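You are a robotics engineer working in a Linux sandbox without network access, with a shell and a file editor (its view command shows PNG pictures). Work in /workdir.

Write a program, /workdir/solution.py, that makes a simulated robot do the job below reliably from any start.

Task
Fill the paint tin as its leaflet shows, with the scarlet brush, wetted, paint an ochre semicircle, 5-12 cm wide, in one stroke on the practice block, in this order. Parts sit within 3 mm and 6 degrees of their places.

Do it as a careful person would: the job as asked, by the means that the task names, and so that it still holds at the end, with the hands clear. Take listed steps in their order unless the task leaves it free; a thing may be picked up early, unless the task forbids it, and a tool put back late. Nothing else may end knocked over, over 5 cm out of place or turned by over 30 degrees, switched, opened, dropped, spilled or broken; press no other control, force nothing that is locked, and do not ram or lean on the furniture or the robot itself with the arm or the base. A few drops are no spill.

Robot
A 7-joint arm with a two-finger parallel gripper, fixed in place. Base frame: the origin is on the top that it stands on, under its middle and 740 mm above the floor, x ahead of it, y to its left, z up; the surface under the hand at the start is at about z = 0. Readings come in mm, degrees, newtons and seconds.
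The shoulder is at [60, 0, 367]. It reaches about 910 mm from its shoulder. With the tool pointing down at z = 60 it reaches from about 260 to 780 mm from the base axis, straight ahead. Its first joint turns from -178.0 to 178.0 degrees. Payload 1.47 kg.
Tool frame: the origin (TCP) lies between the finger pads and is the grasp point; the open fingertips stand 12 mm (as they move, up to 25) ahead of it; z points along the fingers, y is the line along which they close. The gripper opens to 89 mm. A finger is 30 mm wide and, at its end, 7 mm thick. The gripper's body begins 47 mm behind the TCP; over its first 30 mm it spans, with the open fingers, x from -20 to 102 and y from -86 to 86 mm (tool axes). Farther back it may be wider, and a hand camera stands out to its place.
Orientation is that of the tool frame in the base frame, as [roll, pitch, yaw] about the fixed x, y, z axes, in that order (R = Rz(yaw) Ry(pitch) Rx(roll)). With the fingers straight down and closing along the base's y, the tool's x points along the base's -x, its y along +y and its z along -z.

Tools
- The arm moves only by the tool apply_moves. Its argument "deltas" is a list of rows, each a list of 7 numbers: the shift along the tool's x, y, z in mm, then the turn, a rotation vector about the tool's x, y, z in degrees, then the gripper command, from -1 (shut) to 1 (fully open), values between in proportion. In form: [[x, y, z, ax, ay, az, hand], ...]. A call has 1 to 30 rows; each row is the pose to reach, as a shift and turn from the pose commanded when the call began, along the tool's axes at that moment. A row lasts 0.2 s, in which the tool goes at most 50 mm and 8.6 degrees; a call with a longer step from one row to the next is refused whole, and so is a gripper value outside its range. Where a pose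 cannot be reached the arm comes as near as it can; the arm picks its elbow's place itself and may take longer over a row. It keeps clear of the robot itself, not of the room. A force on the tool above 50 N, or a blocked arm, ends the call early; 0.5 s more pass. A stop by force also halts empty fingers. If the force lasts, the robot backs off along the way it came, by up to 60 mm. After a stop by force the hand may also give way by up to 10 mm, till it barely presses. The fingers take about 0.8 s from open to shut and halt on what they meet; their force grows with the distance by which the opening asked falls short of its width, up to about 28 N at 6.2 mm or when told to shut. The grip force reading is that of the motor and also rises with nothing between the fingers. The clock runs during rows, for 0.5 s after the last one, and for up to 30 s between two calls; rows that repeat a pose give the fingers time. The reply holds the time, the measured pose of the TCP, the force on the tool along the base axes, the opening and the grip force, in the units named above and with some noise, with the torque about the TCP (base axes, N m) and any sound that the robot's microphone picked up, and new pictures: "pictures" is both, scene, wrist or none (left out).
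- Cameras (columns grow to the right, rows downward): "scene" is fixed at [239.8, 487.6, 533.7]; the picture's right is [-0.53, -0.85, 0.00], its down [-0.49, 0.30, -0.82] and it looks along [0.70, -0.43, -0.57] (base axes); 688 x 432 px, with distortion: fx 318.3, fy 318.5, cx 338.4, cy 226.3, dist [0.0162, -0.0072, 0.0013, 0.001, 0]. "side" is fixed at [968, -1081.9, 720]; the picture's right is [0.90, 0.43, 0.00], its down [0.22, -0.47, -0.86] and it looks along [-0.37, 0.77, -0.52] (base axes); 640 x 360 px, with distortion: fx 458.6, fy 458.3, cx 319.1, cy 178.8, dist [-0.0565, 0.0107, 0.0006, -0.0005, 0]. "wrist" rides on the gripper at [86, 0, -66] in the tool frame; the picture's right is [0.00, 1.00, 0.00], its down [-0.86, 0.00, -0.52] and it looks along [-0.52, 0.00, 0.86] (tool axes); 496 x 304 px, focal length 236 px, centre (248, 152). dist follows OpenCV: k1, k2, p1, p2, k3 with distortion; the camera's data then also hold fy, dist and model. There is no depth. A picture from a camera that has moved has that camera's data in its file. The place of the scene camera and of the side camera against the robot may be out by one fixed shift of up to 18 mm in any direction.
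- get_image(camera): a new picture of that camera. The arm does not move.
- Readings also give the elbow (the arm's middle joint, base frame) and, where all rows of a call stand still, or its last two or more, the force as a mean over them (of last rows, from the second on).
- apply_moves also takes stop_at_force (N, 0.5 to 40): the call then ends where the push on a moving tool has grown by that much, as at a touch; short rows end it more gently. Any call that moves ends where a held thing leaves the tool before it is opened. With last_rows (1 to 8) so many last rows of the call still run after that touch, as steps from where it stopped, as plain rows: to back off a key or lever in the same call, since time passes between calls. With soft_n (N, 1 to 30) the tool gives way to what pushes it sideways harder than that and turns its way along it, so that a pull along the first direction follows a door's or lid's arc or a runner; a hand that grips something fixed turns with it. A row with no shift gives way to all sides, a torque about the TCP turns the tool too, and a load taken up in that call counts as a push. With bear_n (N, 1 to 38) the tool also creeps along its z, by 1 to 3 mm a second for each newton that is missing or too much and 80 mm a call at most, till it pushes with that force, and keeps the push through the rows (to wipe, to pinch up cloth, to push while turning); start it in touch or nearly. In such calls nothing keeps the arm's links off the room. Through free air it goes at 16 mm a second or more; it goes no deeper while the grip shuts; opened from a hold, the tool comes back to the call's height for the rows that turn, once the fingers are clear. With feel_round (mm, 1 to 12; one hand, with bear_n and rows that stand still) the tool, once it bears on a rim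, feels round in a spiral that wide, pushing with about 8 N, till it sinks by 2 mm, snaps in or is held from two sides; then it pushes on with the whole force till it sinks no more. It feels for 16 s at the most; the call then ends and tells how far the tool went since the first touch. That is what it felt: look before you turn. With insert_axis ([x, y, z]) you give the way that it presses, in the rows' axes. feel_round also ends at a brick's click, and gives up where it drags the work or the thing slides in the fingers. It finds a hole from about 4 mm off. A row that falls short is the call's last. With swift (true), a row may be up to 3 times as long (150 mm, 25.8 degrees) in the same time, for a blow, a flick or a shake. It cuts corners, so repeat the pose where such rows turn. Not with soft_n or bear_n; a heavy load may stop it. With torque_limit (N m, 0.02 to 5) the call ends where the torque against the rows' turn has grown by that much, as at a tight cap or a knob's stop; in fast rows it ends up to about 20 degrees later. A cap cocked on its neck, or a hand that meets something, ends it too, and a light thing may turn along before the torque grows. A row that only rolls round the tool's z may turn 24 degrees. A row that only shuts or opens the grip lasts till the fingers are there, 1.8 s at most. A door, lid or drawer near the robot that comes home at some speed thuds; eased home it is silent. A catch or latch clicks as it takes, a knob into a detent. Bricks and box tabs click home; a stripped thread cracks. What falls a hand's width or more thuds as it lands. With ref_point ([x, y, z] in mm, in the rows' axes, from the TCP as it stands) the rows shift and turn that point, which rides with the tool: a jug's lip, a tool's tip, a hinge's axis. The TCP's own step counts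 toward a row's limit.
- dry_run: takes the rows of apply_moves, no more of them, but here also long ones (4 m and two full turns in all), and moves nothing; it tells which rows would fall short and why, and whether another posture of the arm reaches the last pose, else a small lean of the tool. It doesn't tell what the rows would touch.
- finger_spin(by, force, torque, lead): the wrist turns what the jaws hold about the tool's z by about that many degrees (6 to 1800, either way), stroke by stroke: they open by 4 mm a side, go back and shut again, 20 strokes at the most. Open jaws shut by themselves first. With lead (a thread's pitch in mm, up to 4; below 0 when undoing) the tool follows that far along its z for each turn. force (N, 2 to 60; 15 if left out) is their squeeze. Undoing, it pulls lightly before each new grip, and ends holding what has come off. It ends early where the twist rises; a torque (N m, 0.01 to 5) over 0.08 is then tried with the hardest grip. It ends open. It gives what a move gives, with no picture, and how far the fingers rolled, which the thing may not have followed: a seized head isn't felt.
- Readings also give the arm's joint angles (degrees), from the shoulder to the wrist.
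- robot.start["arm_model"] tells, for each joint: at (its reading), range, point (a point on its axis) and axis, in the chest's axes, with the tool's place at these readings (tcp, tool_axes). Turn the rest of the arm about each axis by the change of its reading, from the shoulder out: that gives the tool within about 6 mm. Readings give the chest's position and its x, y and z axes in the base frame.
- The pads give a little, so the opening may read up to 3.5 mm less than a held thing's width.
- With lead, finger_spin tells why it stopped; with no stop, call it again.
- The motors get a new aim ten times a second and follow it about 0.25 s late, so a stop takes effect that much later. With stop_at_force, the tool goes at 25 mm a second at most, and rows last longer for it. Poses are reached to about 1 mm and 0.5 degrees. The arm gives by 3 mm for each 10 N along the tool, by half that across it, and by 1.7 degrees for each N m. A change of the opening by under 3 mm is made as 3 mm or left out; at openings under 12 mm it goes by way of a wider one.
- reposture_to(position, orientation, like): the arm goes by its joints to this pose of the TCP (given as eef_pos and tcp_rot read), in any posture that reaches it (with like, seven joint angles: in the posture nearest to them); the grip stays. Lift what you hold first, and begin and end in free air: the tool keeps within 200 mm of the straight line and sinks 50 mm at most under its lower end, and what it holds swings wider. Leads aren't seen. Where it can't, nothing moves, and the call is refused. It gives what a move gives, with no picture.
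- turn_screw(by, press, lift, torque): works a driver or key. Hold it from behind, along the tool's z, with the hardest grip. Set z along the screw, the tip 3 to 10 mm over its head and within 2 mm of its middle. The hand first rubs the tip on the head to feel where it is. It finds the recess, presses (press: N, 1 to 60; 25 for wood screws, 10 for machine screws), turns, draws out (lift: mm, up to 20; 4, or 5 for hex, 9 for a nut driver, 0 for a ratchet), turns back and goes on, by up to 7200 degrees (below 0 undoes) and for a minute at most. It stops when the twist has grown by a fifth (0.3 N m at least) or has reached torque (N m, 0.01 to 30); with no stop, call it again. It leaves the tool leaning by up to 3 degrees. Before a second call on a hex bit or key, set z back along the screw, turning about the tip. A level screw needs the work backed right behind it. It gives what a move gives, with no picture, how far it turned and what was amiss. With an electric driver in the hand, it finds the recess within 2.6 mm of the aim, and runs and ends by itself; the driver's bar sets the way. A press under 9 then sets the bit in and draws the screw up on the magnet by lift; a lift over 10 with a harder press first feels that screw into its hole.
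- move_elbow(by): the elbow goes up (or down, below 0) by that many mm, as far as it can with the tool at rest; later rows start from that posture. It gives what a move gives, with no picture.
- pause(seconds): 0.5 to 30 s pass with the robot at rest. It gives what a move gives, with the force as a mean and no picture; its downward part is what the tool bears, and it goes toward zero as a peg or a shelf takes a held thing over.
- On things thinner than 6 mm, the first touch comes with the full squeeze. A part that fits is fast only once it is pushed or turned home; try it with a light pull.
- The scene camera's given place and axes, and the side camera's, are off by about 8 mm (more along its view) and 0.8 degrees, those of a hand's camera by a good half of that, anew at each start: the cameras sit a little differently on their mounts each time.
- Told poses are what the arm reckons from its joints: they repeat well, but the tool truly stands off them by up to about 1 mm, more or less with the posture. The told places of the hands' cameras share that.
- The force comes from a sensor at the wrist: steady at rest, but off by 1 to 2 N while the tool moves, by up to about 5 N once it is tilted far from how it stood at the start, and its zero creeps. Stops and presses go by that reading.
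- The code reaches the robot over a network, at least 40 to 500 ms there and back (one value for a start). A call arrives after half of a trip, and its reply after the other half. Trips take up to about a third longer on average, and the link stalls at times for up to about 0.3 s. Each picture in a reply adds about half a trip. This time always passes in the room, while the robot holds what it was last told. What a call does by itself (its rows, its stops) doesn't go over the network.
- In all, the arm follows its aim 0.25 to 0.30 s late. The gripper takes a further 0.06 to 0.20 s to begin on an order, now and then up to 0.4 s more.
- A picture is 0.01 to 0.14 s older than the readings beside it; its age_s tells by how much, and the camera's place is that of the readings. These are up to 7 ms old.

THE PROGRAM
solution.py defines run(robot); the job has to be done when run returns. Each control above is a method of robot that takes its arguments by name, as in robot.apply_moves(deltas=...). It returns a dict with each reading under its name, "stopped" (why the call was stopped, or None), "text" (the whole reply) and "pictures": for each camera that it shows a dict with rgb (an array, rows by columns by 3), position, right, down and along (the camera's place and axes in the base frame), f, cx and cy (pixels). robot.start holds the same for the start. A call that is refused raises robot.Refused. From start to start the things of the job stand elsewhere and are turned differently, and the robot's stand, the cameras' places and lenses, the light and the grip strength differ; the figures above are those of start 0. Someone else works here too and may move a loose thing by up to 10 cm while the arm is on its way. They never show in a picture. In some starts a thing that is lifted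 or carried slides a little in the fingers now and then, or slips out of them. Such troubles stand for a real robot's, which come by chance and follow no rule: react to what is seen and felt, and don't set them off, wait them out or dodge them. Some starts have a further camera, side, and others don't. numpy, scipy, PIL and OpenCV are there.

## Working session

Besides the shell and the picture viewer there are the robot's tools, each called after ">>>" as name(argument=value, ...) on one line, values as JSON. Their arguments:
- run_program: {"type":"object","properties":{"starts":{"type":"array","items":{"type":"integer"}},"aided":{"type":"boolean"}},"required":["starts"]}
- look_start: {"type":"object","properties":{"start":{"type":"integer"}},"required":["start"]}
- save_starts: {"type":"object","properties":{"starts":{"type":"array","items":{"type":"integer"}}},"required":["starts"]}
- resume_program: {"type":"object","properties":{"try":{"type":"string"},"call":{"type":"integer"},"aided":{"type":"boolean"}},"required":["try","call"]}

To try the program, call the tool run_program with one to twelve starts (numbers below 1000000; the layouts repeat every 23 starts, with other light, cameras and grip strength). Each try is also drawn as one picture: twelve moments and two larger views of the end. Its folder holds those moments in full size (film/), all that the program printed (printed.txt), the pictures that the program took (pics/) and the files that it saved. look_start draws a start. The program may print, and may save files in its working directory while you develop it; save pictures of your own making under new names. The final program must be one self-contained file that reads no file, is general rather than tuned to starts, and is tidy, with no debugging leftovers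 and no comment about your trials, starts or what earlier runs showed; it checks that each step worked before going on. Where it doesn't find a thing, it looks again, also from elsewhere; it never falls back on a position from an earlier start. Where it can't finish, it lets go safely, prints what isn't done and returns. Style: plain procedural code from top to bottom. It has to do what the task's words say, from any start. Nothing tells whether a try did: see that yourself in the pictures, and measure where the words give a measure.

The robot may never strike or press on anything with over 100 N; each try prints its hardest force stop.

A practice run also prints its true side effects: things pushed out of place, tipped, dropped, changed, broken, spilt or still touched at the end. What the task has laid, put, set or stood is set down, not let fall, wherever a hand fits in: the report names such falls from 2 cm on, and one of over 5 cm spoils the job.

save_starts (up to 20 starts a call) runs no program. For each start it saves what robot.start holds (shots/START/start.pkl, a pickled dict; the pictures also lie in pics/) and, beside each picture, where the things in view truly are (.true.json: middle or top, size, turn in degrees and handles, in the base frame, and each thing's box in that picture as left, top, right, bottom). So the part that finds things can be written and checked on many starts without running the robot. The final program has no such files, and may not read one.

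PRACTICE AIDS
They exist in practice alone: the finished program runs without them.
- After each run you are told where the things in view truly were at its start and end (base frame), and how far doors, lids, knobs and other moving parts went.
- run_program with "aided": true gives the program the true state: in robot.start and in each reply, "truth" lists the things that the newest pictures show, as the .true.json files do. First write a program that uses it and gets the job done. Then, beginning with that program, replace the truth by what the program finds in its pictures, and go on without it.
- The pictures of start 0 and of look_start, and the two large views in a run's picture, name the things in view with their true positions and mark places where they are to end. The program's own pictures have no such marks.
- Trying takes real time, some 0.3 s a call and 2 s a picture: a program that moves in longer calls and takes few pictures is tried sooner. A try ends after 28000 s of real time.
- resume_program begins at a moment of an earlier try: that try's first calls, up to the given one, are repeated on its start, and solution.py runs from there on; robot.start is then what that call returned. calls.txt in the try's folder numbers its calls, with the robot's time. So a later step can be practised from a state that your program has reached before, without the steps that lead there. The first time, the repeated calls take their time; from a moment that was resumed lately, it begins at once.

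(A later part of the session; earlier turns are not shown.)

```bash
cd /workdir && cat dev/p/c_cam.py
```

```text
# ---------------------------------------------------------------- cameras

def make_view(picture):
    axes = Rotation.from_matrix(np.c_[picture["right"], picture["down"], picture["along"]]).as_matrix()
    rgb = np.asarray(picture["rgb"], np.uint8)
    focal = np.array([picture["f"], picture.get("fy", picture["f"])], float)
    centre = np.array([picture["cx"], picture["cy"]], float) - 0.5
    if picture.get("dist") is not None:
        lens = np.array([[focal[0], 0, centre[0]], [0, focal[1], centre[1]], [0, 0, 1]])
        rgb = cv2.undistort(rgb, lens, np.array(picture["dist"], float))
    told = np.array(picture["position"], float), axes
    return {"rgb": rgb.astype(np.float32), "told": told, "pose": told, "focal": focal, "centre": centre,
            "hidden": np.zeros(rgb.shape[:2], np.uint8)}


def mounted(told, mount):
    return to_base(told, mount[:3]), told[1] @ turn(mount[3:], 1)


def hand_view(picture, tool, gap):
    """A wrist picture with the camera's true place, and a mask of what the fingers and their load hide."""
    view = make_view(picture)
    view["pose"] = mounted(view["told"], S["mount"])
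    tip, half = tip_ahead(gap), gap / 2
    parts = [grid_points((-15, 15), (half, half + 7), (tip, tip - 16)),
             grid_points((-15, 15), (half, half + 13), (tip - 16, tip - 45)),
             np.r_[grid_points((-18, 18), (half - 1, half + 18), (tip - 37, tip - 60)),
                   grid_points((-10, 10), (half * 0.72 + 56,), (tip - 70,))]]
    if S["load"] is not None:
        parts.append(np.concatenate([ball[:3] + (ball[3] + 2) * grid_points(*[(-1, 1)] * 3) for ball in S["load"]]))
    for part, side in itertools.product(parts, (1, -1)):
        outline = project(view, to_base(tool, part * [1, side, 1]))
        cv2.fillConvexPoly(view["hidden"], cv2.convexHull(np.round(outline).astype(np.int32)), 1)
    reach = 5 if S["mount"].any() else 29
    view["hidden"] = cv2.dilate(view["hidden"], np.ones((reach, reach), np.uint8))
    return view


def look():
    reply = command("apply_moves", deltas=[[0, 0, 0, 0, 0, 0, S["grip"]]], pictures="wrist")
    return {**hand_view(reply["pictures"]["wrist"], tool_pose(), opening()), "posture": joints()}


def project(view, points, pose=None):
    local = to_local(pose or view["pose"], points)
    return local[..., :2] / np.maximum(local[..., 2:], 1.0) * view["focal"] + view["centre"]


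def sight_line(view, pixel):
    flat = (np.asarray(pixel, float) - view["centre"]) / view["focal"]
    return np.concatenate([flat, np.ones_like(flat[..., :1])], axis=-1) @ view["pose"][1].T


def on_level(view, pixel, z):
    origin, line = view["pose"][0], sight_line(view, pixel)
    return origin + line * (z - origin[2]) / line[..., 2:]


def sample(image, pixels, outside=0):
    """An image's values at pixel positions (an array of any shape whose last axis is column, row)."""
    flat = pixels.reshape(-1, 2).astype(np.float32)
    count = len(flat)
    flat = np.r_[flat, np.zeros((-count % 1024, 2), np.float32)].reshape(-1, 1024, 2)
    values = cv2.remap(image, flat, None, cv2.INTER_LINEAR, borderValue=(outside,) * 4)
    return values.reshape(-1, *image.shape[2:])[:count].reshape(pixels.shape[:-1] + image.shape[2:])


def seen_at(view, points):
    """The colours at points in space, and where they are in the picture and not hidden."""
    pixels = project(view, points)
    return sample(view["rgb"], pixels), sample(view["hidden"] * np.float32(1), pixels, 1) < 0.01


def level_grid(frame, low, high, z, pitch):
    x, y = np.meshgrid(np.arange(low[0], high[0] + 1e-6, pitch), np.arange(low[1], high[1] + 1e-6, pitch))
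    return to_base(frame, np.dstack([x, y, np.full_like(x, z)]))


def look_posture(target, distance, slant=None, aside=0.0):
    """A posture that has the target in the clear part of the picture, seen along about the given direction."""
    slant = -UP if slant is None else unit(slant)
    outward = heading(target - S["shoulder"])
    options = []
    for yaw, tilt in itertools.product(range(-180, 180, 20), (-30, -15, 0, 15, 30, 45, 60)):
        R = hand_down(outward + yaw, tilt)
        line = R @ CAMERA_AXES @ unit([0, -0.08 + aside, 1])
        off = np.degrees(np.arccos(np.clip(line @ slant, -1, 1)))
        options.append((off + 0.15 * abs(tilt), target - distance * line - R @ CAMERA_AT, R))
    best = (np.inf, None)
    for cost, p, R in sorted(options, key=lambda option: option[0]):
        if cost > best[0] - 3:
            break
        q = posture_for(p, R, opening(), load=S["load"], room=12)
        if q is not None and not stand_hides(p + R @ CAMERA_AT, target):
            best = min(best, (cost + 0.35 * effort(q), q), key=lambda option: option[0])
    return best[1]


def stand_hides(eye, points, margin=8.0):
    """Where the robot's own stand lies between the eye and the points."""
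    hidden = np.zeros(np.shape(points)[:-1], bool)
    for name in ("stand", "foot", "column"):
        centre, _, half, _ = S["boxes"][name]
        ends = np.array([centre + side * (half + margin) - points for side in (-1, 1)]) / (eye - points + 1e-9)
        hidden |= np.maximum(ends.min(axis=0).max(axis=-1), 0) < np.minimum(ends.max(axis=0).min(axis=-1), 1)
    return hidden


def look_at(target, distance, slant=None, aside=0.0):
    for farther in (0, 40, 90, 160):
        q = look_posture(np.asarray(target, float), distance + farther, slant, aside)
        if q is not None:
            travel(q)
            return look()
    raise Trouble("no place to look from")


def contrasts(rgb):
    red, green, blue = rgb[..., 0], rgb[..., 1], rgb[..., 2]
    return np.stack([(red + green + blue) / 3, red - green, 0.8 * ((red + green) / 2 - blue)], axis=-1)


def from_above(views, points):
    """The colours at level points, each from the picture that shows it most steeply, and where any does."""
    rgb, nearest = np.zeros(points.shape, np.float32), np.full(points.shape[:-1], np.inf)
    for view in views:
        colour, visible = seen_at(view, points)
        aside = np.linalg.norm((points - view["pose"][0])[..., :2], axis=-1)
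        better = visible & (aside < nearest) & ~stand_hides(view["pose"][0], points, 2)
        rgb[better], nearest[better] = colour[better], aside[better]
    return rgb, np.isfinite(nearest)


def filled(rgb, known):
    """The picture with each unknown spot in the colour of the nearest known one."""
    rows, columns = distance_transform_edt(~known, return_distances=False, return_indices=True)
    return np.where(known[..., None], rgb, cv2.blur(rgb[rows, columns], (15, 15)))


def best_matches(views, draw, radius, z, frame, reach, pitch, yaws, count=1, skip=None):
    """Where a flat drawing fits the pictures best: a list of (score, pose), best first.

    draw(x, y) gives the drawing's colours at points of its own frame, with NaN outside it.
    """
    radius, reach = np.ceil(np.array([radius, reach]) / pitch) * pitch
    x, y = np.meshgrid(*[np.arange(-radius, radius + pitch / 2, pitch)] * 2)
    points = level_grid(frame, (-reach - radius,) * 2, (reach + radius,) * 2, z, pitch)
    rgb, visible = from_above(views, points)
    if skip is not None:
        visible &= ~skip(points)
    if not visible.any():
        return [(0.0, frame)]
    rgb = filled(rgb, visible)
    image = contrasts(rgb).astype(np.float32)
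    scores = []
    for yaw in yaws:
        c, s = np.cos(np.radians(yaw)), np.sin(np.radians(yaw))
        drawing = contrasts(draw(c * x + s * y, c * y - s * x))
        inside = np.isfinite(drawing[..., 0]).astype(np.float32)
        drawing = np.nan_to_num(drawing - np.nanmean(drawing, axis=(0, 1))).astype(np.float32)
        sums = [cv2.matchTemplate(image[..., k], inside, cv2.TM_CCORR) for k in range(3)]
        spread = cv2.matchTemplate((image ** 2).sum(axis=2), inside, cv2.TM_CCORR)
        spread = np.maximum(spread - sum(v ** 2 for v in sums) / inside.sum(), 0) + 150 * inside.sum()
        scores.append(cv2.matchTemplate(image, drawing, cv2.TM_CCORR) / np.sqrt(spread * (drawing ** 2).sum()))
    scores, found = np.array(scores), []
    for _ in range(count):
        k, row, column = np.unravel_index(scores.argmax(), scores.shape)
        place = to_base(frame, [column * pitch - reach, row * pitch - reach, 0]) * [1, 1, 0]
        found.append((float(scores[k, row, column]), (place, frame[1] @ about_z(yaws[k]))))
        near = int(80 / pitch)
        scores[:, max(0, row - near):row + near, max(0, column - near):column + near] = -1
    return found


def painted(x, layers):
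    """A drawing made of (where, colour) layers, the last on top."""
    rgb = np.full(x.shape + (3,), np.nan)
    for where, colour in layers:
        rgb[where] = colour
    return rgb


def within(x, y, centre, half):
    return (np.abs(x - centre[0]) < half[0]) & (np.abs(y - centre[1]) < half[1])


def find_edges(view, points, normals, reach, strength=12.0):
    """Search across each point for the step from bright to dark: (found, pixel, normal in the picture)."""
    steps = np.arange(-reach - 1.5, reach + 1.51, 0.15)
    lines = points[:, None] + normals[:, None] * steps[:, None]
    rgb, visible = seen_at(view, lines)
    fall = -gaussian_filter1d(rgb.mean(axis=2), 3, axis=1, order=1) / 0.15
    fall[:, :8] = fall[:, -8:] = 0
    pixel = project(view, lines[np.arange(len(points)), fall.argmax(axis=1)])
    along = project(view, points + np.cross(normals, UP)) - project(view, points)
    across = np.c_[-along[:, 1], along[:, 0]] / np.linalg.norm(along, axis=1, keepdims=True)
    return visible.all(axis=1) & (fall.max(axis=1) > strength), pixel, across


def rectangle_outline(half, z, count=22):
    points, normals = [], []
    for axis, side in itertools.product((0, 1), (-1, 1)):
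        for t in np.linspace(-0.9, 0.9, count):
            normal = np.eye(3)[axis] * side
            points.append(normal * half[axis] + np.eye(3)[1 - axis] * half[1 - axis] * t + UP * z)
            normals.append(normal)
    return np.array(points), np.array(normals)


# ---------------------------------------------------------------- the tin

def draw_tin(x, y):
    """The open tin from above, about the middle of its hinge, with the pans that are in it."""
    patches = [((0, 62), (94, 136), MAT_GREY), ((0, 62), (82, 125), (35, 38, 50)), ((0, 0), TRAY, (235, 235, 232)),
               ((0, 124), (75, 56), (215, 215, 205)), (GROOVE, (52, 6), (175, 175, 172))]
    for i in range(12):
        patches += [(SWATCHES[i], (9, 16), COLOURS[i]), (WELLS[i], (9, 14), COLOURS[i] if i in S["seated"] else 190)]
    return painted(x, [(within(x, y + 62, centre, half), colour) for centre, half, colour in patches])


def match_tin(view, frame, reach, pitch, yaws, count=1):
    found = best_matches([view], draw_tin, 160, 18, frame, reach, pitch, yaws, count)
    return [(score, (to_base(pose, [0, -62, 0]), pose[1])) for score, pose in found]


def tin_marks(view, tin, reach):
    """The tray's edges and the middles of the lid's colour patches, as found in a picture."""
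    points, normals = rectangle_outline(TRAY, TRAY_TOP)
    found, pixel, across = find_edges(view, to_base(tin, points), normals @ tin[1].T, reach)
    marks = [(points[found], pixel[found], across[found])]
    for swatch in SWATCHES[:WHITE]:
        patch = level_grid(tin, swatch[:2] - [11.5, 19], swatch[:2] + [11.5, 19], CHART_TOP, 0.5)
        rgb, visible = seen_at(view, patch)
        pale = rgb.min(axis=2)
        high, low = np.percentile(pale, (92, 55))
        if visible.all() and high - low > 25:
            weight = np.clip(2 * (high - pale) / (high - low) - 0.5, 0, 1)[..., None]
            middle = project(view, (patch * weight).sum(axis=(0, 1)) / weight.sum())
            marks.append(([swatch] * 2, [middle] * 2, 1.5 * np.eye(2)))
    return [np.concatenate(column) for column in zip(*marks)]


def mark_errors(view, marks, pose, camera=None):
    points, pixel, across = marks
    return ((project(view, to_base(pose, points), camera) - pixel) * across).sum(axis=1)


def fit_flat(view, pose, find_marks, reaches, height_play):
    """Refine a level pose on one picture: (pose, marks), or None where too little of it fits."""
    x = np.array([*pose[0][:2], heading(pose[1][:, 0]), 0.0])
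    for reach in reaches:
        marks = find_marks(view, flat_pose(*x), reach)
        if len(marks[0]) < 20:
            return None
        fit = least_squares(lambda v: np.r_[mark_errors(view, marks, flat_pose(*v)), v[3] / height_play],
                            x, loss="cauchy", f_scale=max(0.5, reach / 5))
        x = fit.x
    good = np.abs(mark_errors(view, marks, flat_pose(*x))) < 1.2
    grip_on_pose = np.linalg.eigvalsh(fit.jac[:, :3].T @ fit.jac[:, :3])[0]
    if good.sum() < 20 or good.mean() < 0.7 or grip_on_pose < 2:
        return None
    return flat_pose(*x), [column[good] for column in marks]


def tin_in_view(view, guess, reach=40, yaws=range(-12, 13, 4)):
    hinge = to_base(guess, [0, 62, 0]) * [1, 1, 0], guess[1]
    for score, pose in match_tin(view, hinge, reach, 2.5, list(yaws)):
        if score > 0.45:
            return fit_flat(view, pose, tin_marks, (7, 4, 2, 2), 0.5 if S["mount"].any() else 20)
    return None


def set_tin(pose):
    S["tin"] = pose
    box_between("tin", flat_pose(*pose[0][:2], heading(pose[1][:, 0])), [-81, -62, 0], [81, 188, TRAY_TOP], 0.3)
    for i in S["seated"]:
        add_box(f"well {i}", (to_base(pose, [*WELLS[i], WELL_FLOOR + PAN[2]]), pose[1]), PAN, 0.3)


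def guess_tin(views):
    """Likely places of the tin from pictures taken far off, best first."""
    found = []
    for view in views:
        found += match_tin(view, flat_pose(150, 100, 0), 750, 6, list(range(0, 360, 8)), 2)
    found = [(score, pose) for score, pose in found if 200 < np.linalg.norm(pose[0]) < 850]
    support = [sum(s for s, other in found if np.linalg.norm(other[0] - pose[0]) < 50) + score
               for score, pose in found if score > 0.4]
    poses = [pose for score, pose in found if score > 0.4]
    return [poses[k] for k in np.argsort(support)[::-1]]


def find_tin():
    """Look for the tin with the hand's camera, first where the start's pictures suggest."""
    pictures = S["robot"].start["pictures"]
    views = [hand_view(p, tool_pose(), opening()) if name == "wrist" else make_view(p)
             for name, p in pictures.items()]
    bearing = heading(tool_pose()[0] - S["shoulder"])
    bearings = [heading(pose[0] - S["shoulder"]) for pose in guess_tin(views)[:2]]
    for bearing in bearings + [bearing + k for k in (0, 45, -45, 90, -90)]:
        p = S["shoulder"] * [1, 1, 0] + about_z(bearing) @ [370, 0, 300]
        q = posture_for(p, hand_down(bearing, 35), opening())
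        if q is None:
            continue
        travel(q)
        view = look()
        for guess in guess_tin([view]):
            fit = tin_in_view(view, guess)
            if fit is not None:
                return fit[0]
    raise Trouble("the paint tin was not found")


def calibrate(tin):
    """Work out how the hand's camera sits on its mount, from pictures of the tin from all round."""
    shots = []
    for yaw, tilt, distance, aside in ((0, 0, 230, 0.45), (0, 0, 230, 0), (180, 0, 230, -0.45), (180, 0, 230, 0),
                                       (-90, 25, 280, 0.5), (-90, 25, 280, -0.5), (90, 25, 220, 0), (-90, -5, 190, 0),
                                       (45, 25, 250, 0), (135, 25, 250, 0), (-30, 25, 230, 0), (-150, 25, 230, 0)):
        R = hand_down(heading(tin[1][:, 0]) + yaw, tilt)
        p = to_base(tin, [0, 40, 18]) - R @ (CAMERA_AT + distance * CAMERA_AXES @ unit([aside, -0.1, 1]))
        q = posture_for(p, R, opening(), room=15)
        if q is not None and len(shots) < 8:
            shots.append(q)
    views = []
    for q in sorted(shots, key=lambda q: q[6]):
        travel(q)
        views.append(look())
    return fit_mount(views, tin)


def fit_mount(views, tin):
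    def errors(x):
        seen = [mark_errors(view, marks, flat_pose(*x[6:]), mounted(view["told"], x[:6])) for view, marks in fits]
        return np.concatenate(seen + [x[:3] / 10, x[3:6], x[9:] * 2])

    fits = [(view, fit[1]) for view in views for fit in [tin_in_view(view, tin)] if fit is not None]
    if len(fits) < 4:
        raise Trouble("too few clear pictures of the tin")
    x = np.array([0] * 6 + [*tin[0][:2], heading(tin[1][:, 0]), 0])
    for _ in range(3):
        x = least_squares(errors, x, loss="cauchy", f_scale=0.5).x
        fits = [(view, tin_marks({**view, "pose": mounted(view["told"], x[:6])}, flat_pose(*x[6:]), 2))
                for view in views]
    if np.median(np.abs(errors(x))) > 0.5:
        raise Trouble("the pictures of the tin do not agree")
    S["mount"] = x[:6]
    return flat_pose(*x[6:])


def find_tin_again():
    for slant in (None, S["tin"][1] @ [0, 0.5, -1]):
        view = look_at(to_base(S["tin"], [0, 50, TRAY_TOP]), 300, slant)
        fit = tin_in_view(view, S["tin"], 130, range(-44, 45, 4))
        if fit is not None:
            return set_tin(fit[0])
    return set_tin(find_tin())


def check_tin(view):
    """Measure the tin anew on a close picture; if it is not where it was, find it again and say so."""
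    fit = fit_flat(view, S["tin"], tin_marks, (4, 2, 2), 0.5)
    if fit is None or np.linalg.norm(fit[0][0] - S["tin"][0]) > 5:
        find_tin_again()
        return False
    set_tin(fit[0])
    return True
```

```bash
cd /workdir && cat dev/p/d_survey.py dev/p/e_pan.py
```

```text
# ---------------------------------------------------------------- the bench

def bench_grid(z, pitch):
    return level_grid(S["tin"], BENCH_LOW, BENCH_HIGH, z, pitch)


def clear_sight(view, points):
    """Where a picture shows the points, steeply enough from above."""
    line = points - view["pose"][0]
    steep = np.linalg.norm(line[..., :2], axis=-1) < -1.15 * line[..., 2]
    return seen_at(view, points)[1] & steep & ~stand_hides(view["pose"][0], points, 2)


def survey(height, slant=None):
    """Pictures from above that together show the bench within the arm's reach."""
    cells = bench_grid(10, 10)
    wanted = (np.linalg.norm(cells - S["shoulder"] * [1, 1, 0], axis=2) < 900) & ~stand_hides(cells + 900 * UP, cells, 15)
    views = []
    for _ in range(16):
        density = cv2.GaussianBlur(wanted.astype(np.float32), (0, 0), 6, borderType=cv2.BORDER_CONSTANT) * wanted
        if density.max() < 0.05:
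            break
        target = cells.reshape(-1, 3)[density.argmax()]
        wanted &= np.linalg.norm(cells - target, axis=2) > 40
        try:
            views.append(look_at(target, height, slant))
        except Trouble:
            continue
        wanted &= cv2.erode(clear_sight(views[-1], cells).astype(np.uint8), np.ones((5, 5), np.uint8)) == 0
    return views


def draw_block(x, y):
    """The block's border, leaving out the middle that gets painted."""
    return painted(x, [(within(x, y, (0, 0), BLOCK + 14), MAT_GREY), (within(x, y, (0, 0), BLOCK), 235),
                       (within(x, y, (0, 0), BLOCK - 11), np.nan)])


def draw_cup(x, y):
    off = np.abs(np.hypot(x, y) - CUP_RADIUS + 1.7)
    return painted(x, [(off < 7, (90, 98, 95)), (off < 1.7, (165, 178, 170))])


def draw_tube(x, y):
    return painted(x, [(within(x, y, (0, 0), (58, 5)) | within(x, y, (0, 0), (28, 11)), (90, 98, 95)),
                       (within(x, y, (0, 0), (50.5, 4)), (200, 195, 190)),
                       (within(np.abs(x), y, (BAND + 1, 0), (1.9, 4.5)), (55, 52, 52))])


def draw_brush(x, y):
    """The brush about its middle, with the tip towards -x."""
    body = np.abs(y) < np.interp(x, [-100, -90, -83, -54, -25, 0, 100], [0.3, 3.3, 2.5, 3.6, 5.1, 5, 2.2], 0, 0)
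    return painted(x, [(within(x, y, (0, 0), (107, 7)), (95, 100, 97)), (body, (85, 65, 58)),
                       (body & (x > -83), (185, 183, 178)), (body & (x > -54), (160, 38, 48))])


# For each thing: its drawing, the drawing's radius and height, after what turn it looks the same, the
# least score that counts as found, and the half size of the box that holds it.
THINGS = {"block": (draw_block, 128, PAPER_TOP, 180, 0.7, (*BLOCK, PAPER_TOP / 2)),
          "cup": (draw_cup, 40, CUP_TOP, 1, 0.35, (CUP_RADIUS, CUP_RADIUS, CUP_TOP / 2)),
          "tube": (draw_tube, 60, TUBE_LEVEL, 180, 0.45, (51, 5, 14.5)),
          "brush": (draw_brush, 108, BRUSH_LEVEL, 360, 0.55, (101, 5.5, 16.5))}


def set_thing(name, pose):
    S[name] = pose
    half = THINGS[name][5]
    add_box(name, (pose[0] * [1, 1, 0] + UP * half[2], pose[1]), half, 0.5 if name == "block" else 3)


def note_rests(name):
    places, half = RESTS[name]
    for x in places:
        add_box(f"rest {x}", (to_base(S[name], [x, 0, half[2]]), S[name][1]), half, 0.5)


def refine_thing(name, views, pose, z=None, stages=((8, 1.0, 1.0), (1.5, 0.5, 0.4))):
    draw, radius, level, period = THINGS[name][:4]
    for reach, pitch, step in stages:
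        yaws = step * np.arange(-2, 3) if period > 1 else [0]
        score, pose = best_matches(views, draw, radius, z or level, pose, reach, pitch, yaws)[0]
    return score, pose


def locate_thing(name, views, frame, reach):
    """A thing's pose within reach of a frame's origin, or None."""
    draw, radius, level, period, needed = THINGS[name][:5]
    found = best_matches(views, draw, radius, level, frame, reach, 2.5, np.arange(0, period, 4), 2,
                         lambda points: taken(points, name))
    found = [refine_thing(name, views, pose, stages=[(5, 1.0, 1.0)]) for _, pose in found]
    score, pose = max(found, key=lambda match: match[0])
    return pose if score > needed else None


def find_again(name, distance):
    """Look for a thing where it was, and failing that all over the bench: the picture from close by."""
    for _ in range(2):
        view = look_at(S[name][0] + UP * THINGS[name][2], distance)
        pose = locate_thing(name, [view], S[name], 20)
        if pose is not None:
            set_thing(name, pose)
            return view
        pose = locate_thing(name, survey(300), (S["tin"][0] * [1, 1, 0], S["tin"][1]), 450)
        if pose is not None:
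            set_thing(name, pose)
    raise Trouble(f"the {name} was not found")


def on_tin(points, margin=0.0):
    x, y, _ = np.moveaxis(to_local(S["tin"], points), -1, 0)
    return within(x, y, (0, 63), (82 + margin, 126 + margin))


def on_block(points):
    return np.all(np.abs(to_local(S["block"], points)[..., :2]) < BLOCK, axis=-1)


def white_balance(views):
    """How the camera shows white, from the chart in the lid, as factors near 1."""
    paper = to_base(S["tin"], grid_points(SWATCHES[WHITE, 0] + np.arange(-4, 5, 2),
                                          SWATCHES[WHITE, 1] + np.arange(-10, 11, 2), (CHART_TOP,)))
    whites = [np.median(rgb, axis=0) for view in views for rgb, visible in [seen_at(view, paper)] if visible.all()]
    white = min(whites, key=max, default=np.ones(3))
    return (white / white.mean()).astype(np.float32)


def warmth(rgb):
    rgb = rgb / S["white"]
    return (rgb[..., 0] - rgb[..., 2]) / (rgb.sum(axis=-1) + 30)


def find_mat(views):
    """Measure the mat that the tin lies on, and the leaflet that leans behind it."""
    points = bench_grid(MAT_TOP, 1.5)
    rgb, known = from_above(views, points)
    grey = np.median(warmth(rgb[known & on_tin(points, 25) & ~on_tin(points, 8)]))
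    plain = known & (warmth(rgb) < grey + 0.05) & (rgb[..., 0] < 215) | on_tin(points)
    plain = cv2.morphologyEx(plain.astype(np.uint8), cv2.MORPH_CLOSE, np.ones((3, 3), np.uint8))
    plain = cv2.morphologyEx(plain, cv2.MORPH_OPEN, np.ones((31, 31), np.uint8))
    labels = cv2.connectedComponents(plain)[1]
    spots = to_local(S["tin"], points[labels == np.median(labels[on_tin(points)])])[:, :2]
    centre, _, yaw = cv2.minAreaRect(spots.astype(np.float32))
    yaw = wrap(yaw, 90)
    spots = (spots - centre) @ about_z(yaw)[:2, :2]
    S["mat"] = to_base(S["tin"], [*centre, 0]) * [1, 1, 0], S["tin"][1] @ about_z(yaw)
    S["mat half"] = half = np.abs(spots).max(axis=0) + 0.7
    box_between("mat", S["mat"], [*-half, 0], [*half, MAT_TOP], 0.5)

    points = level_grid(S["mat"], (-half[0], half[1] + 12), (half[0], half[1] + 100), 0, 1.5)
    rgb, known = from_above(views, points)
    wood = np.median(warmth(rgb[:6][known[:6]]))
    paper = (known & (warmth(rgb) < 0.55 * wood)).astype(np.uint8)
    paper = cv2.morphologyEx(cv2.medianBlur(paper, 3), cv2.MORPH_OPEN, np.ones((3, 41), np.uint8))
    rows = np.nonzero(paper.sum(axis=1) > 120)[0]
    if len(rows):
        foot = to_local(S["mat"], points[rows[0]])
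        run = foot[paper[rows[0]:rows[0] + 12].any(axis=0), 0]
        leaflet_box(S["mat"], min(run.min(), run.max() - 430) - 8, max(run.max(), run.min() + 430) + 8, foot[0, 1] - 1)


def leaflet_box(frame, left, right, foot):
    box_between("leaflet", (to_base(frame, [0, foot, 0]), frame[1] @ about_x(-LEAFLET_LEAN)),
                [left, 0, 0], [right, 120, 330], 2)


def room_obstacles():
    """Keep off the leaflet, the wall and its shelf behind the lid, and above the things not yet located."""
    leaflet_box(S["tin"], -280, 280, 255)
    box_between("wall", S["tin"], [-2000, 490, 0], [2000, 600, 2000], 10)
    box_between("shelf", S["tin"], [-2000, 165, 670], [2000, 600, 900], 5)
    keep_above(CUP_TOP + 5)


def keep_above(height):
    box_between("clutter", S["tin"], [-700, -400, 0], [700, 400, height])


def on_mat(point, margin=0.0):
    return bool(np.all(np.abs(to_local(S["mat"], point)[:2]) < S["mat half"] + margin))


def taken(points, but=None):
    """Where the tin and the other things that are known stand."""
    covered = on_tin(points, 4)
    for name, extra in (("block", 3), ("cup", 8), ("tube", 7), ("brush", 9), ("leaflet", 7)):
        if name in S["boxes"] and name != but:
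            centre, axes, half, _ = S["boxes"][name]
            covered |= np.all(np.abs(to_local((centre, axes), points)) < half + [3, extra, 60], axis=-1)
    return covered


def peaks_of(strength, points, least):
    strength = cv2.GaussianBlur(strength, (0, 0), 4.5)
    peaks = (strength == cv2.dilate(strength, np.ones((25, 25), np.uint8))) & (strength > least)
    return list(points[peaks][np.argsort(-strength[peaks])])


def standing_out(rgb):
    """How much each spot differs from its surroundings both along and across, which straight edges do not."""
    changes = []
    for line in (np.ones((1, 41), np.uint8), np.ones((41, 1), np.uint8)):
        ground = [cv2.morphologyEx(cv2.morphologyEx(rgb, first, line), second, line)
                  for first, second in itertools.permutations((cv2.MORPH_OPEN, cv2.MORPH_CLOSE))]
        change = contrasts(rgb - (ground[0] + ground[1]) / 2)
        change[..., 0] *= np.where(change[..., 0] > 0, 1.0, 0.7)
        changes.append(np.linalg.norm(change, axis=2))
    return np.minimum(*changes)


def loose_spots(views):
    """Places where something new of a pan's size stands out from the bench, the clearest first."""
    points = bench_grid(14, 1.5)
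    free = ~taken(points)
    total, weights = np.zeros(free.shape), np.full(free.shape, 1e-6)
    for view in views:
        clear = clear_sight(view, points) & free
        if clear.any():
            weight = clear * np.exp(-(np.linalg.norm((points - view["pose"][0])[..., :2], axis=2) / 130) ** 2)
            total += weight * np.minimum(standing_out(filled(seen_at(view, points)[0], clear)), 70)
            weights += weight
    for pan in S["pans"]:
        total[np.linalg.norm((points - pan["pose"][0])[..., :2], axis=2) < 18] = 0
    return peaks_of(total / weights, points, 14)


def new_spots(before, view):
    """Places where something has come to lie since an earlier picture from the same posture."""
    points = bench_grid(18, 1.5)
    clear = clear_sight(view, points) & clear_sight(before, points)
    for i in S["seated"]:
        clear &= ~within(*np.moveaxis(to_local(S["tin"], points)[..., :2], -1, 0), WELLS[i], PAN + 7)
    now, then = seen_at(view, points)[0], seen_at(before, points)[0]
    change = np.linalg.norm(contrasts(now - np.clip(now, cv2.erode(then, None), cv2.dilate(then, None))), axis=2)
    standing = np.reshape(loose_spots([view]), (-1, 3))
    return [spot for spot in peaks_of(np.minimum(change, 70) * clear, points, 20)
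            if taken(spot, "leaflet") or np.any(np.linalg.norm(standing - spot, axis=1) < 18)]


# ---------------------------------------------------------------- seeing pans

def pan_edges():
    """Short pieces of the edges that show on a pan: (middle, step, normal, other normal, kind, weight).

    A pan's frame has x across, y along and z out of the paint. A piece borders the face with the first
    normal, which lies to the left of its step. The kinds are 0 for the box's own edges, 1 for the
    lettering on the long sides, and 2 for the paint and the stripe of its colour.
    """
    x, y, z = np.eye(3)
    patches = [(z * PAN[2], z, x * PAINT[0], y * PAINT[1], 2, -1.0)]
    for side in (1, -1):
        patches += [(side * z * PAN[2], side * z, x * PAN[0], y * PAN[1], 0, 1.0),
                    (side * y * PAN[1], side * y, x * PAN[0], z * PAN[2], 0, 1.0),
                    (side * x * PAN[0], side * x, y * PAN[1], z * PAN[2], 0, 1.0),
                    (side * x * PAN[0] + z * LETTERING, side * x, y * 9, z * 1.2, 1, -0.35),
                    (side * x * PAN[0] + z * STRIPE, side * x, y * 12.5, z * 1.2, 2, -0.7)]
    pieces = []
    for centre, normal, first, second, kind, weight in patches:
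        for across, along in ((first, second), (second, first)):
            count = int(round(np.linalg.norm(along) / 2.8))
            for side, k in itertools.product((1, -1), range(count)):
                outward = unit(across) * side
                if kind or np.abs(normal).argmax() > np.abs(outward).argmax():
                    pieces.append((centre + side * across + along * ((2 * k + 1) / count - 1),
                                   np.cross(normal, outward) * 2 * np.linalg.norm(along) / count,
                                   normal, outward * (kind == 0), kind, weight))
    return [np.array(column, np.float32) for column in zip(*pieces)]


def slopes(view, blur):
    """How the picture's whiteness changes from pixel to pixel; nothing changes where it is hidden."""
    if blur not in view.setdefault("slopes", {}):
        rgb = view["rgb"] / S["white"]
        white = cv2.GaussianBlur(np.sqrt(np.maximum(1.3 * rgb.min(axis=2) - 0.3 * rgb.max(axis=2), 0) + 15), (0, 0), blur)
        rise = np.dstack(np.gradient(white)[::-1]) * (1 - view["hidden"][..., None]) * (0.9 + 0.9 * blur)
        view["slopes"][blur] = rise.astype(np.float32)
    return view["slopes"][blur]


def pan_scores(views, centres, turns, blur):
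    """For many poses, how well the outline, the lettering and the coloured parts show in the pictures."""
    middle, step, normal, other, kind, weight = S["edges"]
    scores = np.zeros((len(centres), 3), np.float32)
    lit = [np.clip(0.45 + 0.55 * turns[:, 2].astype(np.float32) @ n.T, 0.35, 1) for n in (normal, other)]
    pale_ground = (on_tin(centres) | on_block(centres))[:, None] * np.float32(0.5)
    lit = np.where(kind == 0, lit[0] - pale_ground, weight), lit[1] - pale_ground
    for view in views:
        axes = (view["pose"][1].T @ turns).astype(np.float32)
        x, y, z = np.moveaxis(axes @ middle.T + to_local(view["pose"], centres).astype(np.float32)[..., None], 1, 0)
        dx, dy, dz = np.moveaxis(axes @ step.T, 1, 0)
        u, v = x / z, y / z
        du, dv = dx - u * dz, dy - v * dz
        length = np.hypot(du, dv) + 1e-6
        near, far = (np.clip(-4 * (nx * u + ny * v + nz) - 0.2, 0, 1)
                     for n in (normal, other) for nx, ny, nz in [np.moveaxis(axes @ n.T, 1, 0)])
        rise = sample(slopes(view, blur), np.stack([u, v], axis=-1) * view["focal"] + view["centre"])
        seen = np.tanh((rise[..., 0] * dv - rise[..., 1] * du) / length / EDGE_CONTRAST)
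        expected = near * lit[0] - far * lit[1]
        crease = near * far * np.maximum(0.6 - np.abs(expected), 0)
        evidence = (expected * seen + crease * np.abs(seen) - 0.25 * (np.abs(expected) + crease)) * length
        scores += evidence @ (kind[:, None] == np.arange(3)).astype(np.float32)
    return scores / len(views)


def resting_centres(places, turns):
    """Pan centres for places (x, y, height of the lowest corner)."""
    return places + UP * (np.abs(turns[:, 2]) @ PAN)[:, None]


def search_pan(views, places, turns, play, rounds, others=()):
    """Improve many guesses by chance steps, keeping fewer each round: the best (score, pose).

    play is the size of the first steps in x, y and height, and in turn about the base's x, y and z.
    A guess does not count where one of the other pans is.
    """
    scale = float(np.mean([view["focal"][0] / np.linalg.norm(view["pose"][0] - places[0]) for view in views]))
    families = len(places)
    for kept, children, share in rounds:
        blur = round(max(0.6, 1.3 * scale * share), 1)
        centres = resting_centres(places, turns)
        parts = np.concatenate([pan_scores(views, centres[k:k + 2000], turns[k:k + 2000], blur)
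                                for k in range(0, len(places), 2000)])
        scores = parts[:, 0] + parts[:, 1] + np.maximum(parts[:, 2], 0)
        for other in others:
            scores[np.all(np.abs(to_local(other, centres)) < PAN + [3, 3, 1.5], axis=1)] = -100
        scores = scores.reshape(families, -1)
        best = np.argsort(-scores.max(axis=1))[:kept]
        best = best * scores.shape[1] + scores[best].argmax(axis=1)
        result = float(scores.max()), (centres[best[0]], turns[best[0]])
        steps = S["chance"].normal(size=(len(best), children, 6)) * play * share
        steps[:, 0] = 0
        places = (places[best, None] + steps[..., :3]).reshape(-1, 3)
        turns = Rotation.from_rotvec(steps[..., 3:].reshape(-1, 3), degrees=True).as_matrix() @ np.repeat(
            turns[best], children, axis=0)
        families = len(best)
    return result


def flat_pan(views, place, reach, levels, others=()):
    """The best fit of a pan that lies flat with its paint up."""
    spread = np.arange(-reach, reach + 0.1, 1.6)
    guesses = grid_points(spread, spread, levels, np.arange(0, 180, 10))
    turns = Rotation.from_euler("z", guesses[:, 3:], degrees=True).as_matrix()
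    return search_pan(views, guesses[:, :3] + place * [1, 1, 0], turns, np.array([1, 1, 0, 0, 0, 5]),
                      [(30, 20, 1), (10, 30, 0.5), (4, 40, 0.25), (2, 40, 0.12), (1, 1, 0.1)], others)


def any_pan(views, place, reach, levels, others=()):
    """The best fit of a pan that lies or leans in any way."""
    chance, count = S["chance"], 14000
    roll = chance.choice([0, 90, 180], count, p=[0.6, 0.25, 0.15])
    pitch = 90 * (chance.random(count) < 0.04)
    lean = chance.uniform(12, 48, count) * (chance.random(count) < np.where(roll == 0, 0.9, 0.4))
    towards, yaw = chance.uniform(0, 360, (2, count))
    turns = (Rotation.from_euler("ZXZ", np.c_[towards, lean, yaw], degrees=True)
             * Rotation.from_euler("XY", np.c_[pitch, roll], degrees=True)).as_matrix()
    places = np.c_[place[:2] + chance.normal(size=(count, 2)) * reach / 2, chance.choice(levels, count)]
    return search_pan(views, places, turns, np.array([1.1, 1.1, 0.8, 6, 6, 5]),
                      [(250, 14, 1), (120, 16, 0.9), (50, 24, 0.7), (20, 40, 0.5), (10, 60, 0.35), (5, 80, 0.25),
                       (2, 120, 0.15), (1, 150, 0.1), (1, 1, 0.1)], others)


def tilt_of(pose):
    return float(np.degrees(np.arccos(np.clip(pose[1][2, 2], -1, 1))))


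def paint_colour(views, pose):
    """The paint's colour in the pictures that show it, or None."""
    spots = to_base(pose, grid_points(np.linspace(-5, 5, 4), np.linspace(-10, 10, 6), (PAN[2],)))
    colours = [np.median(rgb, axis=0) for view in views for rgb, visible in [seen_at(view, spots)]
               if visible.all() and unit(view["pose"][0] - pose[0]) @ pose[1][:, 2] > 0.35]
    return min(colours, key=min, default=None)
```

```bash
cd /workdir && cat dev/p/f_find.py dev/p/y_main.py dev/z_debug.py
```

```text
# ---------------------------------------------------------------- finding pans

def colour_number(rgb):
    """Which of the leaflet's colours a paint has."""
    red, green, blue = rgb = rgb / S["white"]
    chroma, hue = np.ptp(rgb), heading([red - (green + blue) / 2, 0.866 * (green - blue)])
    if chroma < np.interp(rgb.min(), [100, 150], [16, 45]):
        return WHITE if rgb.max() > 155 else BLACK
    if chroma < 75 and rgb.max() < 190 and -10 < hue < 40:
        return UMBER
    return int(np.abs(wrap(HUES - hue)).argmin())


def colour_of(views, pose):
    rgb = paint_colour(views, pose)
    return None if rgb is None else colour_number(rgb)


def levels_near(place, reach):
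    """The heights of the surfaces within reach of a place."""
    levels = set()
    for point in place + grid_points((-reach, 0, reach), (-reach, 0, reach), (0,)) @ S["mat"][1].T:
        if on_tin(point):
            levels |= {CHART_TOP} if to_local(S["tin"], point)[1] > 62 else {WELL_FLOOR, TRAY_TOP}
        elif on_block(point):
            levels.add(PAPER_TOP)
        else:
            levels.add(MAT_TOP if on_mat(point) else 0.0)
    return sorted(levels)


def well_pose(i):
    return to_base(S["tin"], [*WELLS[i], WELL_FLOOR + PAN[2]]), S["tin"][1]


def known_pans(place, distance):
    """The poses of the loose and the seated pans within a distance of a place, the nearest first."""
    poses = [pan["pose"] for pan in S["pans"]] + [well_pose(i) for i in S["seated"]]
    poses.sort(key=lambda pose: np.linalg.norm((pose[0] - place)[:2]))
    return [pose for pose in poses if np.linalg.norm((pose[0] - place)[:2]) < distance]


def known_colours():
    return [pan["colour"] for pan in S["pans"]] + list(S["seated"])


def note_pan(pose, colour):
    pan = {"pose": pose, "colour": colour, "box": f"pan {next(S['numbers'])}", "unmoved": False}
    S["pans"].append(pan)
    add_box(pan["box"], pose, PAN, 1.0)
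    return pan


def forget_pan(pan):
    S["pans"] = [other for other in S["pans"] if other is not pan]
    drop_box(pan["box"])


def is_upright(pose):
    """Tell the white pan from one that lies upside down, by how high the lettering on its side is."""
    across = pose[1][:, 0] * np.sign(pose[1][:, 0] @ (pose[0] - S["shoulder"]))
    view = look_at(pose[0], 150, 1.5 * across - UP)
    side = np.sign((view["pose"][0] - pose[0]) @ pose[1][:, 0]) * PAN[0]
    run, heights = np.arange(-12, 12.1, 0.25), np.arange(-4, 4.1, 0.25)
    shade = seen_at(view, to_base(pose, grid_points((side,), run, heights)))[0].min(axis=1).reshape(len(run), -1)
    roughness = np.abs(shade - gaussian_filter1d(shade, 6, axis=0))[16:-16].mean(axis=0) / (shade.mean(axis=0) + 1)
    return heights[roughness.argmax()] > 0


def fit_any_way(views, place, reach, levels, others=()):
    """The best of the flat and the leaning fits, as (score, pose); a pan is taken to be right side up."""
    score, pose = max((any_pan(views, place, reach, levels, others) for _ in range(2)), key=lambda fit: fit[0])
    if tilt_of(pose) > 135:
        pose = pose[0], pose[1] @ about_y(180)
    flat = flat_pan(views, pose[0], 3.2, levels, others)
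    return flat if tilt_of(pose) < 9 or flat[0] > 0.95 * score else (score, pose)


def pan_on_another(views, place, levels):
    """The pose of a pan that lies or leans on another one, or None."""
    levels, others = levels + [level + 2 * PAN[2] for level in levels], known_pans(place, 60)
    score, pose = max(flat_pan(views, place, 19, levels, others), fit_any_way(views, place, 19, levels, others),
                      key=lambda fit: fit[0])
    return pose if score > 60 and colour_of(views, pose) not in known_colours() else None


def examine(place):
    """Look closely at a place and note the new pan that lies there, if there is one."""
    levels, outward = levels_near(place, 26), heading(place - S["shoulder"])
    place = np.array([place[0], place[1], max(levels) + PAN[2]])
    slants = [about_z(outward + aside) @ [0.6, 0, -1] for aside in (0, 120, 240)]
    views = [look_at(place, 165, slants[0])]
    score, pose = flat_pan(views, place, 11, levels)
    if score < 100 or len(levels) > 1 or known_pans(pose[0], 10):
        if score < 34 and any_pan(views, place, 11, levels)[0] < 34:
            return None
        views += [look_at(place, 165, slant) for slant in slants[1:]]
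        score, pose = fit_any_way(views, place, 11, levels)
    if score < 38 + 10 * (tilt_of(pose) > 45 and on_tin(pose[0])) or known_pans(pose[0], 10):
        pose = pan_on_another(views, place, levels)
        if pose is None:
            return None
    colour = colour_of(views, pose)
    if colour == WHITE and tilt_of(pose) < 1 and not is_upright(pose):
        pose, colour = (pose[0], pose[1] @ about_y(180)), None
    return note_pan(pose, colour)


def examine_spots(spots, enough, apart=20):
    """Examine in turn the likely places that lie apart from the known pans, until enough() holds."""
    for spot in spots:
        if enough():
            break
        if not known_pans(spot, apart):
            try:
                examine(spot)
            except Trouble as trouble:
                print(f"A place could not be examined: {trouble}")
    return enough()


def look_round(place):
    """Examine a place, and whatever else stands out near it."""
    examine(place)
    spots = loose_spots([look_at(place * [1, 1, 0], 220)])
    examine_spots([spot for spot in spots if np.linalg.norm((spot - place)[:2]) < 90][:3], lambda: False)


def pan_for(i):
    """The loose pan of a colour, or else one whose colour is in doubt, or None."""
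    wanted = [pan for pan in S["pans"] if pan["colour"] == i]
    doubtful = [pan for pan in S["pans"] if pan["colour"] is None or known_colours().count(pan["colour"]) > 1]
    return (wanted[::-1] + sorted(doubtful, key=lambda pan: -tilt_of(pan["pose"])) + [None])[0]


def search_for_pans(enough):
    """Go over the bench again, from where the hand is outwards, until enough() holds."""
    here = tool_pose()[0]
    for before in sorted(S["survey"], key=lambda view: np.linalg.norm(on_level(view, view["centre"], 0) - here)):
        travel(before["posture"])
        if examine_spots(new_spots(before, look())[:5], enough):
            return
    if examine_spots(loose_spots(survey(240, S["tin"][1] @ [0, 0.35, -1]))[:30], enough):
        return
    if not examine_spots([pose[0] for pose in known_pans(here, 1000)], enough, 0):
        raise Trouble("a pan was not found")


def check_pan(pan, view):
    """Measure a pan again from just above it; where it does not show, look at the place more closely."""
    centre, R = pan["pose"]
    foot = centre - UP * (np.abs(R[2]) @ PAN)
    if tilt_of(pan["pose"]) < 1 and unit(view["pose"][0] - centre)[2] > 0.5:
        score, pose = flat_pan([view], centre, 4.8, [foot[2]])
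        pose = pose[0], pose[1] @ about_z(180 * (pose[1][:, 0] @ R[:, 0] < 0))
        same = colour_of([view], pose) in (pan["colour"], WHITE, None)
    else:
        score, seen = search_pan([view], foot[None], R[None], np.array([1, 1, 0.3, 2, 2, 2]), [(1, 80, 0.6)] * 4)
        pose, same = pan["pose"], np.linalg.norm(seen[0] - centre) < 4
    if score >= 34 and same:
        pan["pose"] = pose
        add_box(pan["box"], pose, PAN, 1.0)
    elif not pan["unmoved"]:
        forget_pan(pan)
        again = examine(centre)
        if again is not None:
            again["unmoved"] = np.linalg.norm(again["pose"][0] - centre) < 3 and again["colour"] == pan["colour"]
        raise Trouble("the pan did not show as it was")


# ---------------------------------------------------------------- the job

def begin(robot):
    S.clear()
    S.update({"robot": robot, "now": robot.start, "grip": 1.0, "load": None, "held": None, "way out": None,
              "boxes": {}, "packed": {}, "hands": {}, "mount": np.zeros(6), "edges": pan_edges(),
              "seated": set(), "pans": [], "failed grips": [], "figures": {}, "numbers": itertools.count(),
              "chance": np.random.default_rng(0)})
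    learn_arm(robot.start)
    stand_obstacles()


def get_bearings():
    """Find the tin, settle the camera's mounting on it, and go over the bench round it."""
    set_tin(find_tin())
    room_obstacles()
    set_tin(calibrate(S["tin"]))
    room_obstacles()
    S["survey"] = views = survey(300)
    S["white"] = white_balance(views)
    find_mat(views)
    for name in THINGS:
        frame = S["tin"][0] * [1, 1, 0], S["tin"][1]
        pose = locate_thing(name, views, frame, 450) or locate_thing(name, survey(240), frame, 450)
        if pose is None:
            raise Trouble(f"the {name} was not found")
        set_thing(name, pose)
    for name in RESTS:
        note_rests(name)
    S["tube level"], S["brush home"] = TUBE_LEVEL, S["brush"]
    keep_above(CLUTTER_TOP)
    examine_spots(loose_spots(views), lambda: len(S["pans"]) == len(NAMES))
    return True


def stand_clear():
    withdraw()
    for height in (150, 80, 40):
        p, R = tool_pose()
        q = follow_poses(joints(), [(p + UP * height * t, R) for t in (0.3, 0.6, 1)], opening(), ("clutter",))
        if q is not None:
            move_by(UP * height)
            return


def run(robot):
    begin(robot)
    steps = [("finding the things", get_bearings, 2)]
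    steps += [(f"the {name} pan", fill_well, 16, i) for i, name in enumerate(NAMES)]
    steps += [("the tube", stow_tube, 8), ("the semicircle", paint, 6), ("putting the brush back", put_brush_away, 4)]
    for done, (_, *step) in enumerate(steps):
        if not keep_trying(*step):
            print("Not done: " + ", ".join(name for name, *_ in steps[done:]))
            break
    else:
        print("The tin is filled and the semicircle is painted.")
    try:
        if S["held"] is not None:
            recover()
        stand_clear()
    except Trouble as trouble:
        print(f"The hand could not be moved clear: {trouble}")


# ======== debugging hooks (development only)
import time, pickle, traceback
np.set_printoptions(suppress=True, precision=1, linewidth=170)
LOG = []; TR = {}; VIEWS = []; CNT = {'calls': 0}
def log(*a): LOG.append(f"[{CNT['calls']} t{S['now']['time']:.0f}] " + ' '.join(str(x) for x in a))
def tl(p): return to_local(S['tin'], p).round(1)
def nearest_truth(p):
    c = [(np.linalg.norm(np.array(t['centre'])[:2] - p[:2]), n) for n, t in TR.items()]
    if not c: return ''
    d, n = min(c); t = TR[n]
    return f"| {n[:14]} d{np.array(t['centre']) - p} tilt {t['tilt']} yaw {t['yaw']}"
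def hook(name, after):
    f = globals()[name]
    def g(*a, **k):
        try: r = f(*a, **k)
        except Trouble as e:
            log(name, 'TROUBLE', e); raise
        if after: after(r, *a, **k)
        return r
    globals()[name] = g
def _cmd(r, name, **k):
    CNT['calls'] += 1
    for t in r.get('truth') or []: TR[t['name']] = t
    if r['stopped'] and not k.get('stop_at_force'): log('STOPPED', name, r['stopped'])
    if r.get('sound'): log('SOUND', r['sound'])
hook('command', _cmd)
def _look(v):
    VIEWS.append({**{k: x for k, x in v.items() if k != 'slopes'}, 'rgb': v['rgb'].astype('u1'), 'truth': dict(TR), 'call': CNT['calls'], 'tin': S.get('tin'), 'seated': set(S['seated'])}); v['n'] = len(VIEWS) - 1
hook('look', _look)
hook('examine', lambda r, p: log('examine', tl(p), f'v{len(VIEWS)-1}', None if r is None else (r['colour'], round(tilt_of(r['pose'])), round(heading(r['pose'][1][:, 0]))), '' if r is None else nearest_truth(r['pose'][0])))
hook('is_upright', lambda r, p: log('upright', r, f'v{len(VIEWS)-1}'))
hook('check_pan', lambda r, pan, v: log('check_pan', pan['colour'], f"v{v['n']}", round(heading(pan['pose'][1][:, 0]), 1), nearest_truth(pan['pose'][0])))
hook('turning_plan', lambda r, pan: log('turning', pan['colour'], round(tilt_of(pan['pose'])), r and (np.round(r['grip'], 1).tolist(), r['laying tilt'], r['gap'], round(r['cost'], 1), r['hover'].round())))
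def _mv(r, p, R=None, step=30, **k):
    if k.get('stop_at_force'): log('  down err(tool)', tool_pose()[1].T @ (tool_pose()[0] - p), 'rot', rotation_vector(R.T @ tool_pose()[1]) if R is not None else '', 'stopped' if r else '')
hook('move_to', _mv)
hook('take', lambda r, reach, w: log('took', opening(), S['now']['grasp_force']))
def brush_truth():
    r = S['robot'].get_image(camera='wrist')
    return [(t['centre'], t['tilt'], t['yaw']) for t in r.get('truth') or [] if 'scarlet' in t['name']]
def in_hand(tag):
    if not TR: return
    (c, tilt, yaw), = brush_truth() or [(None, 0, 0)]
    if c is None: return log('inhand', tag, 'unseen')
    tool = tool_pose(); s = np.radians(90 - tilt); d = about_z(yaw) @ [np.cos(s), 0, np.sin(s)]
    b = brush_balls(S['hold']); want = unit(b[-1, :3] - b[0, :3]); d = min((tool[1].T @ (d * [k, k, 1]) for k in (1, -1)), key=lambda v: -abs(v @ want)); d = d * np.sign(d @ want)
    c = to_local(tool, c)
    log('inhand', tag, 'mid', c, 'model', b[8, :3], 'angle', round(np.degrees(np.arctan(d[2] / d[0])), 1), 'model', round(np.degrees(np.arctan(want[2] / want[0])), 1), 'tip err', c - 100 * d - b[0, :3], opening())
for _n in ('take_brush', 'steepen_brush', 'take_up_paint', 'make_stroke'): hook(_n, lambda r, *a, _n=_n: in_hand(_n))
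hook('take_brush', lambda r, l: log('brush grip', np.round(S['hold'], 1).tolist(), joints().round()))
hook('go_to_stage', lambda r, n: log('stage', n, r['yaw'], r['slope'], round(r['cost']), r['hover'].round(), np.round(S['hold'], 1).tolist()))
hook('run_rows', lambda r, poses, **k: k.get('stop_at_force', 0) >= 15 and log('rows', r, S['now']['wrist_force'], tool_pose()[0] - poses[-1][0]))
def _shows(r):
    log('painted', r, f'v{len(VIEWS)-1}'); v = {**VIEWS[-1], 'rgb': VIEWS[-1]['rgb']}
    cv2.imwrite('blk.png', seen_at(v, level_grid(S['block'], -BLOCK, BLOCK, PAPER_TOP, 0.5))[0][:, :, ::-1].astype('u1'))
hook('semicircle_shows', _shows)
hook('find_again', lambda r, n, d: log('found', n, tl(S[n][0]), round(heading(S[n][1][:, 0]), 1), f"v{r['n']}", nearest_truth(S[n][0])))
hook('refine_thing', lambda r, n, vs, p, z=None, **k: z and log('refine', n, round(r[0], 2), to_local(p, r[1][0])))
hook('touch_down', lambda r, *a: log('touch', round(r, 2), S['now']['wrist_force'], opening()))
hook('check_tin', lambda r, v: log('tin', r, S['tin'][0], round(heading(S['tin'][1][:, 0]), 2), f"v{v['n']}"))
hook('sits_in_well', lambda r, i, v: log('sits', i, r, nearest_truth(well_pose(i)[0])))
hook('measure_tube', lambda r, v, g, l: log('tube', f"v{v['n']}", r and (tl(r[0][0]), round(heading(r[0][1][:, 0]), 1), round(r[1], 1)), r and nearest_truth(r[0][0])))
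hook('set_aside', lambda r, *a: log('aside', tl(r)))
hook('search_for_pans', lambda r, *a: log('searched'))
hook('travel', lambda r, q: np.abs(joints() - q).max() > 12 and log('posture off', q, joints()))
hook('get_bearings', lambda r: log('bearings', S['mount'], [tl(S[n][0])[:2] for n in THINGS]))
_print = print
def print(*a): log('PRINT', *a); _print(f"[{CNT['calls']}]", *a)
_run = run
def run(robot):
    t0 = time.time()
    try: _run(robot)
    except Exception: _print(traceback.format_exc()[-900:])
    open('log.txt', 'w').write('\n'.join(LOG) + '\n')
    pickle.dump({'views': VIEWS, 'S': {k: v for k, v in S.items() if k not in ('robot', 'now', 'survey', 'numbers', 'packed')}}, open('dbg.pkl', 'wb'))
    _print('real', round(time.time() - t0), 'cpu', round(time.process_time()), 'calls', CNT['calls'], 'looks', len(VIEWS))
```

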